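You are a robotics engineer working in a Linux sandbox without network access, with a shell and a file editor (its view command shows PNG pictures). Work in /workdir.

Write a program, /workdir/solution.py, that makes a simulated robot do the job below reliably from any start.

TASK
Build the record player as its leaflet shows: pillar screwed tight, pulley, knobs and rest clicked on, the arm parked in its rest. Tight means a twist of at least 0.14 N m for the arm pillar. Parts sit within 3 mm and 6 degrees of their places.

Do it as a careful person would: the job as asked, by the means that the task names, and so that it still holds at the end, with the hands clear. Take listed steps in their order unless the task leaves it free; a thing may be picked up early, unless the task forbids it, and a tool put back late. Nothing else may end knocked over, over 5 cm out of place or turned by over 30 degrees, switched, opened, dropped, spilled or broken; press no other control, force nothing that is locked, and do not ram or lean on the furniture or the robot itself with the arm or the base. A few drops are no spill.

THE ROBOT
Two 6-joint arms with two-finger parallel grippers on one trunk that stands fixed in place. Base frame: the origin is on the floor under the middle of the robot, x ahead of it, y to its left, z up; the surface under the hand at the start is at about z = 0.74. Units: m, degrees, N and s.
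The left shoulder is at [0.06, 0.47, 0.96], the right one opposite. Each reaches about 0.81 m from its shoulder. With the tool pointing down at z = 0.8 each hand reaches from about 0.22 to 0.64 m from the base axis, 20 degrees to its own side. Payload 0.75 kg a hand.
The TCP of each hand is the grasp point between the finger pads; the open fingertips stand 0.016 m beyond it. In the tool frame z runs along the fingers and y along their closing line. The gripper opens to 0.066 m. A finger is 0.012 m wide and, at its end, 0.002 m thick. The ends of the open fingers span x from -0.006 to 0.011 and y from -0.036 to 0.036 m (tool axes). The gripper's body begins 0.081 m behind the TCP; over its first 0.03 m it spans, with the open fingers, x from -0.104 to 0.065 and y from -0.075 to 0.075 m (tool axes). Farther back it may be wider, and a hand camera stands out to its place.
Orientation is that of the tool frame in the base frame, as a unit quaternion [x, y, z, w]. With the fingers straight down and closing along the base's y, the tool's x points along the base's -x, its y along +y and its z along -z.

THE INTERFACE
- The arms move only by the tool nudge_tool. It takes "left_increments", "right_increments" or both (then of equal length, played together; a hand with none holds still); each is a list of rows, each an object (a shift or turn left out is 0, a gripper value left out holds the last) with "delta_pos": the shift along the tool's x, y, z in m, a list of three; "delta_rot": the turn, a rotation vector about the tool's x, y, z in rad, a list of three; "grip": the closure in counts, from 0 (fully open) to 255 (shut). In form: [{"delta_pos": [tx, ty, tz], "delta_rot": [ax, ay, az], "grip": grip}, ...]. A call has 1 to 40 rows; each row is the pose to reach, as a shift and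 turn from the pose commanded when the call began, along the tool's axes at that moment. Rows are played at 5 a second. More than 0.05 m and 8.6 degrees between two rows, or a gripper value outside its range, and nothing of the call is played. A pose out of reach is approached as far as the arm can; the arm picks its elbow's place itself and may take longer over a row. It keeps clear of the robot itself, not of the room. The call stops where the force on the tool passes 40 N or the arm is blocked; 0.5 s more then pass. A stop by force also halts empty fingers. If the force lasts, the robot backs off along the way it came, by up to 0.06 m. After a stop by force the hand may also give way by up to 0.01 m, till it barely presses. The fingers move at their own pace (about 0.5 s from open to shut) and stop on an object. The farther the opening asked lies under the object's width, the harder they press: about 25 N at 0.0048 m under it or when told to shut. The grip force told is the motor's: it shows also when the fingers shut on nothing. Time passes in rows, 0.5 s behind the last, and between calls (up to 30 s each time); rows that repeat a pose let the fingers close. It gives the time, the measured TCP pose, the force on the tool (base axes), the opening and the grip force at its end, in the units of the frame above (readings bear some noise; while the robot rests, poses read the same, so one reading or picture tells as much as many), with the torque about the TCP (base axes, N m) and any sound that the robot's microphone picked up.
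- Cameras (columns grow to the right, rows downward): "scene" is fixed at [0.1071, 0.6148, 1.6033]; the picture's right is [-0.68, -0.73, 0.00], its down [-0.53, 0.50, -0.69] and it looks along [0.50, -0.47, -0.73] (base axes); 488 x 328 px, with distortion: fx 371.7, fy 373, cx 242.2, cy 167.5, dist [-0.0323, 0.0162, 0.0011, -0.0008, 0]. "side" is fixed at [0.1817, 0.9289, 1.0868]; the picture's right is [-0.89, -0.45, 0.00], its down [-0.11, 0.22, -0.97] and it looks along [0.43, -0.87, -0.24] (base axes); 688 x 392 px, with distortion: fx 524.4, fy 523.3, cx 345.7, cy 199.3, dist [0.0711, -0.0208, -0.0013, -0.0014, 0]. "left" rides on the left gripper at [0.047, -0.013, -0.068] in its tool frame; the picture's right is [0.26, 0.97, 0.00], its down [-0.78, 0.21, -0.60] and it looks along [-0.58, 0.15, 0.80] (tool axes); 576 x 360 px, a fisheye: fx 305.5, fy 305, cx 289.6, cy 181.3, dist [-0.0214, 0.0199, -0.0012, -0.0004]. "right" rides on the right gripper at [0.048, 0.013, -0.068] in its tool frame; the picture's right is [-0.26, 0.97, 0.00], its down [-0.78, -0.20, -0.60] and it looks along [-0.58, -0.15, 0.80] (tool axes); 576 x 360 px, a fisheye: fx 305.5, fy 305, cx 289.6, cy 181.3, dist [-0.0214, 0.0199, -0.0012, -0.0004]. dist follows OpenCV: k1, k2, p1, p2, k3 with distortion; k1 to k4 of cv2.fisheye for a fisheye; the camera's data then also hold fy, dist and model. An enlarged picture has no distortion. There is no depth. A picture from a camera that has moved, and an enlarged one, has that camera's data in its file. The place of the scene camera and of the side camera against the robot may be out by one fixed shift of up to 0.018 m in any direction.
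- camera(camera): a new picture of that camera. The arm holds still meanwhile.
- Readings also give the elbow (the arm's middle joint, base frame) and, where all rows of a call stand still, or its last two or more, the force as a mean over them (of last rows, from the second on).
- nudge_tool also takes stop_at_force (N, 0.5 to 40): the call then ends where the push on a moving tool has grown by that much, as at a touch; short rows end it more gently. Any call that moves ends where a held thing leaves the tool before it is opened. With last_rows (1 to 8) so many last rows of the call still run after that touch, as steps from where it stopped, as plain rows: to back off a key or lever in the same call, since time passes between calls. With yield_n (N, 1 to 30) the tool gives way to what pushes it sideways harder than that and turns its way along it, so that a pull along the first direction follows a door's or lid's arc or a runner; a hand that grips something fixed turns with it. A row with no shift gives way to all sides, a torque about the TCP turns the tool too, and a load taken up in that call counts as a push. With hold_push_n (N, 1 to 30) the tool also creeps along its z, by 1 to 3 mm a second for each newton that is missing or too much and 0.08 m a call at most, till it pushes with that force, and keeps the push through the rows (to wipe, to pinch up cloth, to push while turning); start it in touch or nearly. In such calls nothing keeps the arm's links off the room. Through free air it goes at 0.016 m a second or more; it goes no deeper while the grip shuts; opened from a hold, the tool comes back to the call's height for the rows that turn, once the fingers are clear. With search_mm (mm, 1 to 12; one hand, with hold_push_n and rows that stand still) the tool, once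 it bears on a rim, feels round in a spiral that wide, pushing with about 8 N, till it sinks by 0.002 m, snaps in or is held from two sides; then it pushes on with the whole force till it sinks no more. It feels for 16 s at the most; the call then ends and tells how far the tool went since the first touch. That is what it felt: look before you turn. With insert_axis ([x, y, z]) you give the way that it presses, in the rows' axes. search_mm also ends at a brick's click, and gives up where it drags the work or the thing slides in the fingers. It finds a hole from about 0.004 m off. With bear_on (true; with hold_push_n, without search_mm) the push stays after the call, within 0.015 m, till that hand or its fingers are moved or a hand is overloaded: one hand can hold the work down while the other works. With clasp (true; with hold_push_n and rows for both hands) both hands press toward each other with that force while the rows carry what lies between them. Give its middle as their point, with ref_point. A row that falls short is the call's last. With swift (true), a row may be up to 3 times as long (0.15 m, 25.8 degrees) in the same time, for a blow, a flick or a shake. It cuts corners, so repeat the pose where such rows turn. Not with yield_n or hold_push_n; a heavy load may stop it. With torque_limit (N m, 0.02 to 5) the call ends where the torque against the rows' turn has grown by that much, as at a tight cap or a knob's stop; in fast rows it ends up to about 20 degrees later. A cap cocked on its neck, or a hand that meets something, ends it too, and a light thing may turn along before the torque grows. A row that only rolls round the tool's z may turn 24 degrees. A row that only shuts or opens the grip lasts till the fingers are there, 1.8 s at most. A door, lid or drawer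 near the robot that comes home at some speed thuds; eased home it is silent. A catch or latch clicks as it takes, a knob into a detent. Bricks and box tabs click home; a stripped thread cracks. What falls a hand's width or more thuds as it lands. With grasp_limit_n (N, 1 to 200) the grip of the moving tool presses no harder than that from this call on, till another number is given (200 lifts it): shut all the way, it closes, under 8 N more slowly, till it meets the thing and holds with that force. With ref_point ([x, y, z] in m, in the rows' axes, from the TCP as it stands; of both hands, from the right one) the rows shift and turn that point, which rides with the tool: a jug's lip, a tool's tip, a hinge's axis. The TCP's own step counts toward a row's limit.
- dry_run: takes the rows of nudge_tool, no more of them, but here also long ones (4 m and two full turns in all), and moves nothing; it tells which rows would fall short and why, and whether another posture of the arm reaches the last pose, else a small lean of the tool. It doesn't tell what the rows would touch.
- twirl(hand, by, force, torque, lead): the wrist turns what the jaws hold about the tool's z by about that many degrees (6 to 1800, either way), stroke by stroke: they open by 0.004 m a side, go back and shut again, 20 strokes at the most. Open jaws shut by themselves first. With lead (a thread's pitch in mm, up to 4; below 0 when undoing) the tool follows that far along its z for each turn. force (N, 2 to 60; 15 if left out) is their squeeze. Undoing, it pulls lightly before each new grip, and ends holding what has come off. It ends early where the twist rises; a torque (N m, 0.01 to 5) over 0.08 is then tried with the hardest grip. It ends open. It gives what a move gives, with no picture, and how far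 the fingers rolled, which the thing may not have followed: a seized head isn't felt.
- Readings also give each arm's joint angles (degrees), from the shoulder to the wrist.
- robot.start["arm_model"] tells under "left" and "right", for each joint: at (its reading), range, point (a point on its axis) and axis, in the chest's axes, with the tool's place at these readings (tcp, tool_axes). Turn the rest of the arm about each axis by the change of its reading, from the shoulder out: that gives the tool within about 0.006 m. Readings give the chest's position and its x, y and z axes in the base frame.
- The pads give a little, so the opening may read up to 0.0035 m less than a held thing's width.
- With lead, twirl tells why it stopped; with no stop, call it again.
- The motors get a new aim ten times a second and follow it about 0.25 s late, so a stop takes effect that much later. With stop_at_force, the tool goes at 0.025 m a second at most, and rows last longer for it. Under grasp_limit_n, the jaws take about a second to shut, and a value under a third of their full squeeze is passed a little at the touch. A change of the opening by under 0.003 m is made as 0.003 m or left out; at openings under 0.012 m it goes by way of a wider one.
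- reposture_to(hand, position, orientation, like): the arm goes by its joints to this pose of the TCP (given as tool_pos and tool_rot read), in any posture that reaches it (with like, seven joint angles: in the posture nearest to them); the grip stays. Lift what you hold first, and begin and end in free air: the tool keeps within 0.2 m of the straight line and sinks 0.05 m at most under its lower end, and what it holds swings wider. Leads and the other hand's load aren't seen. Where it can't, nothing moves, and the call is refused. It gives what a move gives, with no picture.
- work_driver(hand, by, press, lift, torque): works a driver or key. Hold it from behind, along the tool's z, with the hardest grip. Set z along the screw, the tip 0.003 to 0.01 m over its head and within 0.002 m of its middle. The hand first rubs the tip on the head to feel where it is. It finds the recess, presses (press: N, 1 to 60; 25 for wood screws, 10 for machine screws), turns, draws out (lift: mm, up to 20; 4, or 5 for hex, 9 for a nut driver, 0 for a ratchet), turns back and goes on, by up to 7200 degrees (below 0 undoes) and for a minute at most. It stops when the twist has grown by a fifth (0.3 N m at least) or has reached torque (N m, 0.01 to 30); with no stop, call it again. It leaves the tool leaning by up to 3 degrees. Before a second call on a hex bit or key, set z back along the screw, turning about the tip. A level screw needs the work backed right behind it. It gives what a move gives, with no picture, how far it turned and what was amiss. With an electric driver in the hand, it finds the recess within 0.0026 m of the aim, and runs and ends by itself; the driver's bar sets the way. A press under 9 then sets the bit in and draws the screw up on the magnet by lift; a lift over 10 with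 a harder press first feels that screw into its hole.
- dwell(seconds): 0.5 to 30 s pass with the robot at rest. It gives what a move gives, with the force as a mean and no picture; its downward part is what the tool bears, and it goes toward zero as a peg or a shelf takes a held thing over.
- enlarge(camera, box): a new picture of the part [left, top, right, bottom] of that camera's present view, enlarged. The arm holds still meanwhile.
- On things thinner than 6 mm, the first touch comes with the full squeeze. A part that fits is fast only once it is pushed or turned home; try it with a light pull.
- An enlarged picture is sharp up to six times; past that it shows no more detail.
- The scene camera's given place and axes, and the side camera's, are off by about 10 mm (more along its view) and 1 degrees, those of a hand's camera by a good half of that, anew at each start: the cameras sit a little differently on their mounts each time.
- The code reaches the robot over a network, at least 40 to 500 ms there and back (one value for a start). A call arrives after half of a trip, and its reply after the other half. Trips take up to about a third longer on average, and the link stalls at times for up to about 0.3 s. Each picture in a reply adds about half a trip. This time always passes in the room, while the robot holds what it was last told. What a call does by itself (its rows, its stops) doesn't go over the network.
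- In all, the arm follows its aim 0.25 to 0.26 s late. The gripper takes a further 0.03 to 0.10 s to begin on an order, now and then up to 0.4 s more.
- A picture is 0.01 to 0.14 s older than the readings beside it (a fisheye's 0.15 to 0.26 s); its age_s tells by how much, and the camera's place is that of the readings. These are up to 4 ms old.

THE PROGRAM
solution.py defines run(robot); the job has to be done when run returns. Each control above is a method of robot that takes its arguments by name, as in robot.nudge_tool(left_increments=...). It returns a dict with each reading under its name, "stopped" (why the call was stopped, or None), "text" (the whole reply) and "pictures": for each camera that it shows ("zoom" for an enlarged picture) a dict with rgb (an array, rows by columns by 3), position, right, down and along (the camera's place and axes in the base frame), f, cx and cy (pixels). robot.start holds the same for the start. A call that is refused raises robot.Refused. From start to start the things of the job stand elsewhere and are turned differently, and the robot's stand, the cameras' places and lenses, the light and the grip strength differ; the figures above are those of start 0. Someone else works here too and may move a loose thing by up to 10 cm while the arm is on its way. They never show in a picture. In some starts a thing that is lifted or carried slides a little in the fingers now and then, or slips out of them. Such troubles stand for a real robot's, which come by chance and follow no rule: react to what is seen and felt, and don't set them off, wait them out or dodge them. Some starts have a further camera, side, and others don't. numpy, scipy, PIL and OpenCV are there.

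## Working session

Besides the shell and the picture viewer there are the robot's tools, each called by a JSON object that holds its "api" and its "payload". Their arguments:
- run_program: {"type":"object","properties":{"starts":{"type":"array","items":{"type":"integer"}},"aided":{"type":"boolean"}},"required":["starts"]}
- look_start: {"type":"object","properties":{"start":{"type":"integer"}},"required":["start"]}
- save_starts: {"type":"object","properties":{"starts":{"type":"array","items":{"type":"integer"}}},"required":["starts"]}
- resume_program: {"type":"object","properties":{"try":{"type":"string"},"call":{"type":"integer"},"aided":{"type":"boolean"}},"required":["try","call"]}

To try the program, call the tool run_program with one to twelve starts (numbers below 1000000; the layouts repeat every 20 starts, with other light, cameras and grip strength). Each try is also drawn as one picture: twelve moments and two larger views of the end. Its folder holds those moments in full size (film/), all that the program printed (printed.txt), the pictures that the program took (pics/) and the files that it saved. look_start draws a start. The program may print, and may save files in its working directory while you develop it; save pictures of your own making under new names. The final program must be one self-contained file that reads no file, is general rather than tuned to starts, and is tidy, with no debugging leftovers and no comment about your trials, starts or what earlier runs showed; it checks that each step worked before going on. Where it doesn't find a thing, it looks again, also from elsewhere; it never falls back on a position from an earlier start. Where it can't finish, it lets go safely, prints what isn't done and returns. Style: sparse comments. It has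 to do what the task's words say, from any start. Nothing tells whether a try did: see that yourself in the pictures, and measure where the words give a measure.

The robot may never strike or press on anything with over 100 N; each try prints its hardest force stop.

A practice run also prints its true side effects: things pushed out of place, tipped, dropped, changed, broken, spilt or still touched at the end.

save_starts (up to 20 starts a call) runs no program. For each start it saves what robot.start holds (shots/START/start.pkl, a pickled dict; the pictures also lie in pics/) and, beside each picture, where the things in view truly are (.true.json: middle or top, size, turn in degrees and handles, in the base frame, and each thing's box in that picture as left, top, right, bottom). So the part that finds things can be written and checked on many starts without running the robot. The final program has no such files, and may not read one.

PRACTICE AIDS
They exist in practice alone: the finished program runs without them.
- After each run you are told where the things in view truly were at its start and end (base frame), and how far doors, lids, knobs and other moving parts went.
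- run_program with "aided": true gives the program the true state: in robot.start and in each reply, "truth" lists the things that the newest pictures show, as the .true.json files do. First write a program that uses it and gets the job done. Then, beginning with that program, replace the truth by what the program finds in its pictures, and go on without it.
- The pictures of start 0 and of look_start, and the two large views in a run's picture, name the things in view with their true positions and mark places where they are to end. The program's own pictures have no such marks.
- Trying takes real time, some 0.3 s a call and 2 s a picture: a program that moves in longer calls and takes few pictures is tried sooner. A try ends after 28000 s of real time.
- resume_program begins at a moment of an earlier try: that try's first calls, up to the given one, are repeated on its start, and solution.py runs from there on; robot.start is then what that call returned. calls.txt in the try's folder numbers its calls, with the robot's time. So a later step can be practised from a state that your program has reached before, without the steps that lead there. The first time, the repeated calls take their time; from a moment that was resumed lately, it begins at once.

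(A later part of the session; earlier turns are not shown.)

{"api": "run_program", "payload": {"starts": [280,283,287,297]}}

```text
start 280: the program ran to its end; ended at 1425 s after 787 calls; force stops 0; side effects: none; picture: runs/051_start280/film.png
truly, at the start (base frame, m): player plinth middle [0.576, 0.053, 0.779], turned -174.0 degrees; idler wheel middle [0.507, 0.289, 0.755], turned 61.0 degrees; turntable platter middle [0.64, 0.3, 0.77], turned -90.0 degrees; tone arm middle [0.643, -0.248, 0.764], turned 100.0 degrees; balance weight middle [0.615, -0.31, 0.762], turned -90.0 degrees; pickup head middle [0.421, -0.281, 0.759], turned -164.0 degrees; motor pulley middle [0.452, 0.328, 0.757], turned 115.0 degrees; arm pillar middle [0.665, -0.347, 0.766], turned 151.0 degrees; arm rest middle [0.643, -0.398, 0.755], turned -90.0 degrees; control knob middle [0.462, 0.385, 0.758], turned -155.0 degrees; control knob middle [0.503, 0.463, 0.758], turned 14.0 degrees; green work board middle [0.585, 0.04, 0.754], turned -90.0 degrees
truly, at the end (base frame, m): player plinth middle [0.475, 0.063, 0.779], turned -151.0 degrees; idler wheel middle [0.559, 0.057, 0.8], turned 30.0 degrees; turntable platter middle [0.512, 0.078, 0.815], turned -119.0 degrees; tone arm middle [0.412, 0.01, 0.828], turned -151.0 degrees; balance weight middle [0.441, -0.042, 0.834], turned -151.0 degrees; pickup head middle [0.374, 0.082, 0.831], turned -152.0 degrees; motor pulley middle [0.547, 0.079, 0.802], turned 111.0 degrees; arm pillar middle [0.431, -0.024, 0.809], turned 36.0 degrees; arm rest middle [0.394, 0.043, 0.816], turned -151.0 degrees; control knob middle [0.53, 0.18, 0.802], turned -171.0 degrees; control knob middle [0.411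, 0.115, 0.802], turned -32.0 degrees
Trying again: the plinth does not follow
Trying again: the arm rest is not home
Trying again: the pickup head is no longer there
The record player is built.

start 283: the program ran to its end; ended at 1309 s after 657 calls; force stops 0; side effects: none; picture: runs/051_start283/film.png
truly, at the start (base frame, m): player plinth middle [0.538, -0.033, 0.779], turned -91.0 degrees; idler wheel middle [0.475, 0.151, 0.755], turned -97.0 degrees; turntable platter middle [0.632, 0.225, 0.77], turned -91.0 degrees; tone arm middle [0.461, -0.357, 0.76], turned 89.0 degrees; balance weight middle [0.597, -0.384, 0.762], turned -91.0 degrees; pickup head middle [0.697, -0.147, 0.759], turned 151.0 degrees; motor pulley middle [0.62, 0.345, 0.757], turned -109.0 degrees; arm pillar middle [0.622, -0.278, 0.766], turned 129.0 degrees; arm rest middle [0.582, -0.246, 0.757], turned -21.0 degrees; control knob middle [0.415, 0.064, 0.758], turned -51.0 degrees; control knob middle [0.435, 0.369, 0.758], turned -17.0 degrees; green work board middle [0.573, -0.034, 0.754], turned -91.0 degrees
truly, at the end (base frame, m): player plinth middle [0.475, -0.032, 0.779], turned -103.0 degrees; idler wheel middle [0.537, 0.026, 0.8], turned -113.0 degrees; turntable platter middle [0.489, 0.006, 0.815], turned -104.0 degrees; tone arm middle [0.472, -0.114, 0.829], turned -103.0 degrees; balance weight middle [0.53, -0.128, 0.834], turned -103.0 degrees; pickup head middle [0.393, -0.095, 0.831], turned -102.0 degrees; motor pulley middle [0.512, 0.032, 0.802], turned -151.0 degrees; arm pillar middle [0.511, -0.123, 0.809], turned -9.0 degrees; arm rest middle [0.436, -0.105, 0.816], turned -102.0 degrees; control knob middle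 [0.425, 0.087, 0.802], turned -95.0 degrees; control knob middle [0.394, -0.044, 0.802], turned -76.0 degrees
The record player is built.

start 287: the program ran to its end; ended at 1362 s after 731 calls; force stops 0; side effects: none; picture: runs/051_start287/film.png
truly, at the start (base frame, m): player plinth middle [0.544, -0.012, 0.779], turned -164.0 degrees; idler wheel middle [0.394, 0.395, 0.755], turned -154.0 degrees; turntable platter middle [0.572, 0.234, 0.77], turned -73.0 degrees; tone arm middle [0.624, -0.284, 0.764], turned -98.0 degrees; balance weight middle [0.565, -0.36, 0.762], turned -90.0 degrees; pickup head middle [0.647, -0.386, 0.759], turned -83.0 degrees; motor pulley middle [0.362, 0.079, 0.746], turned -90.0 degrees; arm pillar middle [0.494, -0.305, 0.766], turned 123.0 degrees; arm rest middle [0.385, -0.278, 0.757], turned 96.0 degrees; control knob middle [0.418, 0.282, 0.758], turned 18.0 degrees; control knob middle [0.358, 0.182, 0.753], turned 16.0 degrees; green work board middle [0.535, -0.01, 0.754], turned -90.0 degrees
truly, at the end (base frame, m): player plinth middle [0.425, -0.043, 0.778], turned -167.0 degrees; idler wheel middle [0.504, -0.072, 0.801], turned 106.0 degrees; turntable platter middle [0.464, -0.038, 0.814], turned -105.0 degrees; tone arm middle [0.35, -0.076, 0.825], turned -167.0 degrees; balance weight middle [0.363, -0.134, 0.831], turned -167.0 degrees; pickup head middle [0.331, 0.003, 0.827], turned -167.0 degrees; motor pulley middle [0.499, -0.047, 0.802], turned -145.0 degrees; arm pillar middle [0.359, -0.114, 0.806], turned -152.0 degrees; arm rest middle [0.342, -0.039, 0.813], turned -167.0 degrees; control knob middle [0.378, 0.025, 0.799], turned 1.0 degrees; control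 knob middle [0.51, 0.055, 0.802], turned 117.0 degrees
Trying again: the fingers are blocked
The record player is built.

start 297: the program ran to its end; ended at 1994 s after 1032 calls; force stops 0; side effects: none; picture: runs/051_start297/film.png
truly, at the start (base frame, m): player plinth middle [0.672, -0.141, 0.777], turned 1.0 degrees; idler wheel middle [0.422, 0.239, 0.755], turned -137.0 degrees; turntable platter middle [0.619, 0.211, 0.77], turned -93.0 degrees; tone arm middle [0.423, -0.144, 0.758], turned -147.0 degrees; balance weight middle [0.561, -0.397, 0.762], turned -93.0 degrees; pickup head middle [0.411, -0.273, 0.759], turned 71.0 degrees; motor pulley middle [0.432, 0.147, 0.757], turned -6.0 degrees; arm pillar middle [0.509, 0.072, 0.766], turned 2.0 degrees; arm rest middle [0.42, -0.072, 0.757], turned -33.0 degrees; control knob middle [0.419, 0.375, 0.758], turned 121.0 degrees; control knob middle [0.482, 0.266, 0.758], turned 44.0 degrees; green work board middle [0.55, -0.046, 0.754], turned -93.0 degrees
truly, at the end (base frame, m): player plinth middle [0.431, -0.076, 0.779], turned -80.0 degrees; idler wheel middle [0.464, 0.003, 0.8], turned -141.0 degrees; turntable platter middle [0.429, -0.035, 0.815], turned -128.0 degrees; tone arm middle [0.461, -0.151, 0.829], turned -80.0 degrees; balance weight middle [0.52, -0.141, 0.834], turned -80.0 degrees; pickup head middle [0.381, -0.166, 0.831], turned -80.0 degrees; motor pulley middle [0.439, -0.002, 0.802], turned -31.0 degrees; arm pillar middle [0.499, -0.145, 0.809], turned 96.0 degrees; arm rest middle [0.423, -0.158, 0.816], turned -79.0 degrees; control knob middle [0.361, -0.119, 0.802], turned 10.0 degrees; control knob middle [0.338, 0.014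, 0.802], turned 12.0 degrees
Trying again: the pulley is not home
Trying again: what the hand was to take is not there
Trying again: the knob is no longer there
Trying again: the knob is not home
The record player is built.
```

```bash
cd /workdir && md5sum solution.py && python dev/chk.py <<'EOF'
280 475 63 779 -151 559 57 800 30 512 78 815 -119 412 10 828 -151 441 -42 834 -151 374 82 831 -152 547 79 802 111 431 -24 809 36 394 43 816 -151 530 180 802 -171 411 115 802 -32
283 475 -32 779 -103 537 26 800 -113 489 6 815 -104 472 -114 829 -103 530 -128 834 -103 393 -95 831 -102 512 32 802 -151 511 -123 809 -9 436 -105 816 -102 425 87 802 -95 394 -44 802 -76
287 425 -43 778 -167 504 -72 801 106 464 -38 814 -105 350 -76 825 -167 363 -134 831 -167 331 3 827 -167 499 -47 802 -145 359 -114 806 -152 342 -39 813 -167 378 25 799 1 510 55 802 117
297 431 -76 779 -80 464 3 800 -141 429 -35 815 -128 461 -151 829 -80 520 -141 834 -80 381 -166 831 -80 439 -2 802 -31 499 -145 809 96 423 -158 816 -79 361 -119 802 10 338 14 802 12
EOF
wc -l solution.py; grep -n "open(\|pickle\|np.load\|imread\|imwrite\|truth" solution.py | head; grep -c "#" solution.py; ls runs | grep "^05[01]"; for d in runs/050_* runs/051_*; do echo "== $d"; cat $d/printed.txt; done
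```

```text
b22d9fe1eeca327bd4c6efc026109f91  solution.py
280 worst 1.2 pickup head | dz 0.0 -0.0 0.0 -0.6 0.4 0.1 0.0 -0.0 0.0 0.1 0.1 | yaw arm/weight/head/rest [ 0.  0. -1.  0.] tilt 0.0
283 worst 0.9 arm rest | dz -0.1 -0.1 -0.0 0.2 0.1 -0.0 -0.0 -0.2 -0.1 0.2 0.0 | yaw arm/weight/head/rest [0. 0. 1. 1.] tilt 0.1
287 worst 0.9 arm rest | dz 0.5 0.5 -0.4 -0.5 -0.1 -0.0 -0.3 -0.3 0.5 -0.0 -0.0 | yaw arm/weight/head/rest [0. 0. 0. 0.] tilt 1.4
297 worst 0.8 knob | dz -0.1 0.0 0.0 0.2 0.2 -0.1 0.0 -0.2 -0.2 -0.1 0.2 | yaw arm/weight/head/rest [0. 0. 0. 1.] tilt 0.1
2309 solution.py
3
050_start266
050_start268
050_start271
050_start272
050_start274
050_start275
050_start276
050_start278
051_start280
051_start283
051_start287
051_start297
== runs/050_start266
Trying again: the pulley is no longer there
Trying again: the pulley is not home
Trying again: the knob is not home
The record player is built.
== runs/050_start268
Trying again: the pulley is not home
The record player is built.
== runs/050_start271
Trying again: stopped in row 15 (left hand): the held thing left the tool; the commanded pose is now the measured one
Trying again: what the hand was to take is not there
Trying again: the idler wheel is no longer there
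The record player is built.
== runs/050_start272
Trying again: the pulley is not home
Trying again: the knob is not home
Trying again: what the hand was to take is not there
Trying again: the knob is no longer there
The record player is built.
== runs/050_start274
Trying again: stopped in row 6 (left hand): the held thing left the tool; the commanded pose is now the measured one
Trying again: the grasp has missed
The record player is built.
== runs/050_start275
Trying again: what the hand was to take is not there
Trying again: the idler wheel is no longer there
Trying again: the knob is not home
Trying again: the arm rest is not home
The record player is built.
== runs/050_start276
Trying again: the pickup head is not home
The record player is built.
== runs/050_start278
Trying again: the grasp has missed
Trying again: the pillar is no longer there
Trying again: the arm rest is not home
Trying again: the pickup head is no longer there
The record player is built.
== runs/051_start280
Trying again: the plinth does not follow
Trying again: the arm rest is not home
Trying again: the pickup head is no longer there
The record player is built.
== runs/051_start283
The record player is built.
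== runs/051_start287
Trying again: the fingers are blocked
The record player is built.
== runs/051_start297
Trying again: the pulley is not home
Trying again: what the hand was to take is not there
Trying again: the knob is no longer there
Trying again: the knob is not home
The record player is built.
```

View /workdir/runs/051_start297/film.png

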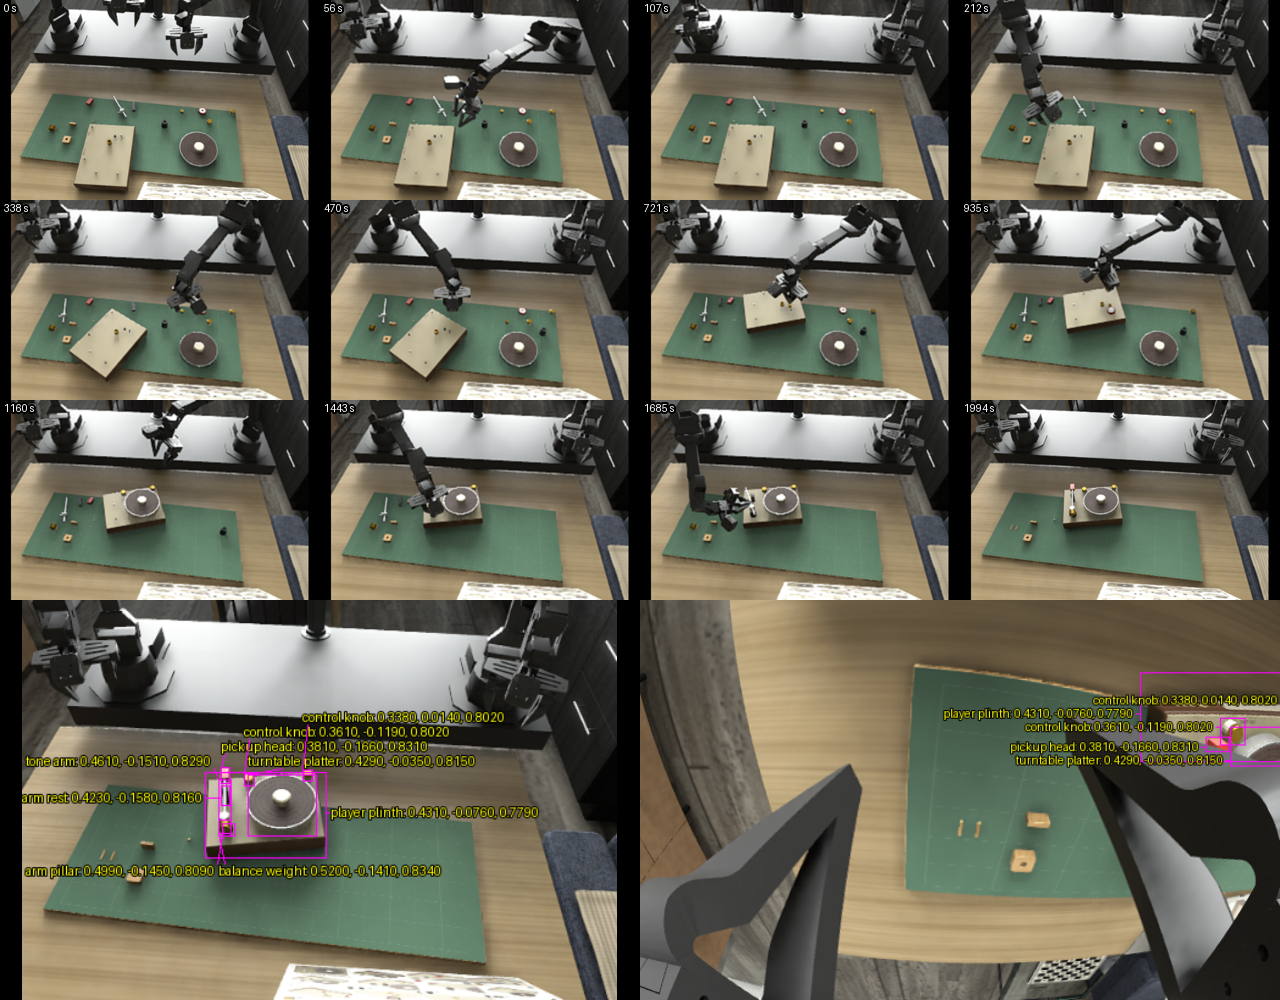

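View /workdir/runs/051_start287/film.png

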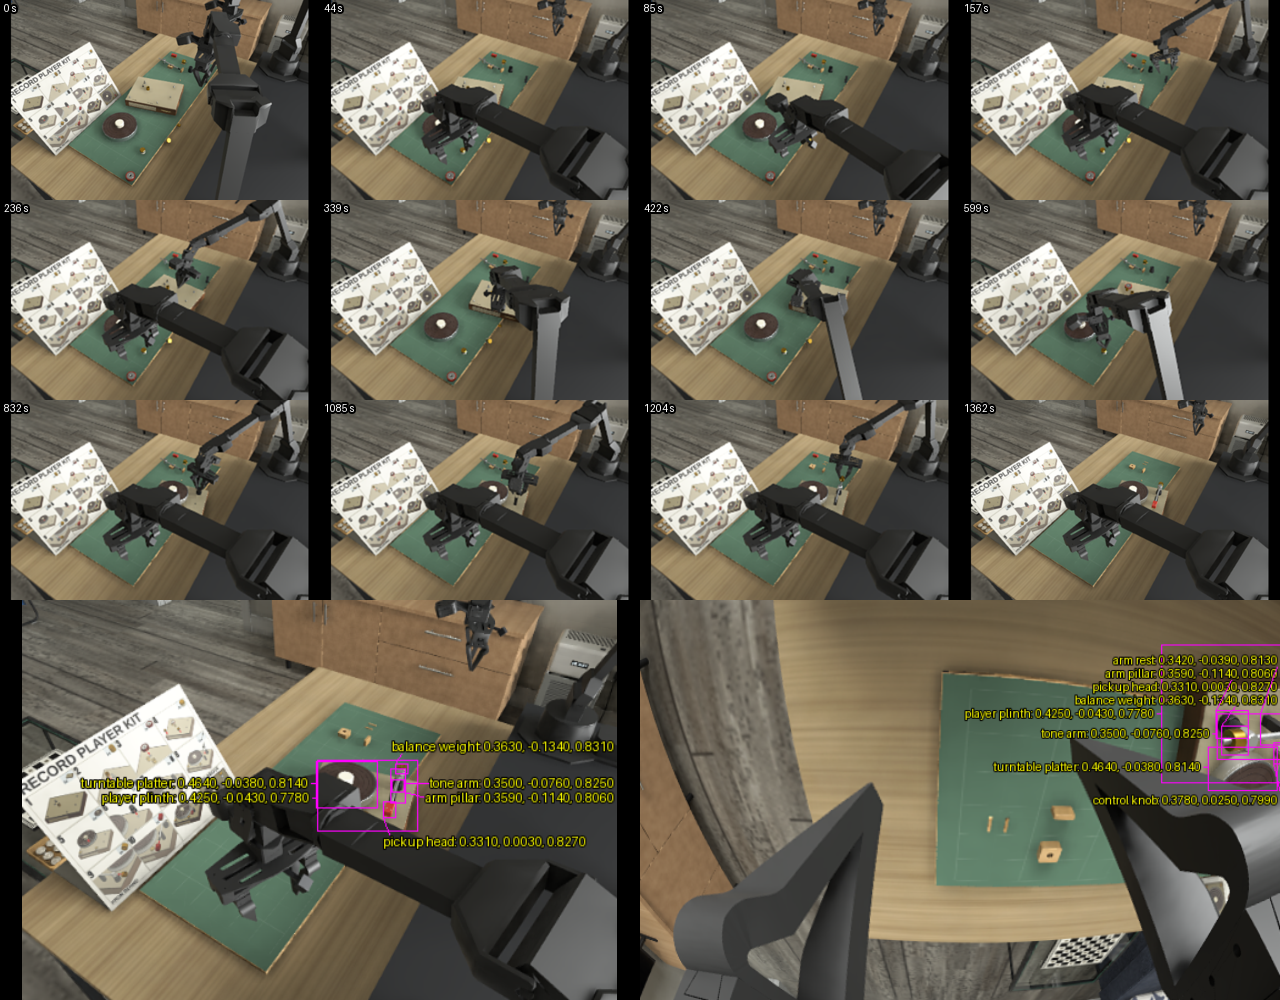

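```bash
cd /workdir && grep -n "#" solution.py; grep -n "^import\|^from" solution.py; grep -n "print(" solution.py; grep -n -i -E "start [0-9]|run [0-9]|debug|trial|earlier run|TODO|aided" solution.py; python -m py_compile solution.py && echo compiled; cmp solution.py bak/solution_050.py && echo same
```

```text
92:# Colours as seen from the board's green: log red/green, log blue/green, and their scatter.
165:            # The sides of a glossy black part take the hue of the ground, but are far darker than it.
1705:        # The leaflet's pale margin looks like the tone arm's tube.
6:import collections
7:import copy
8:import functools
9:import itertools
11:import cv2
12:import numpy as np
13:from scipy.optimize import least_squares
14:from scipy.spatial import ConvexHull
15:from scipy.spatial.transform import Rotation
1795:            print(trouble)
2296:                print(f"Trying again: {error}")
2307:        print(trouble)
2309:    print("Not fitted: " + ", ".join(left) if left else "The record player is built.")
compiled
same
```

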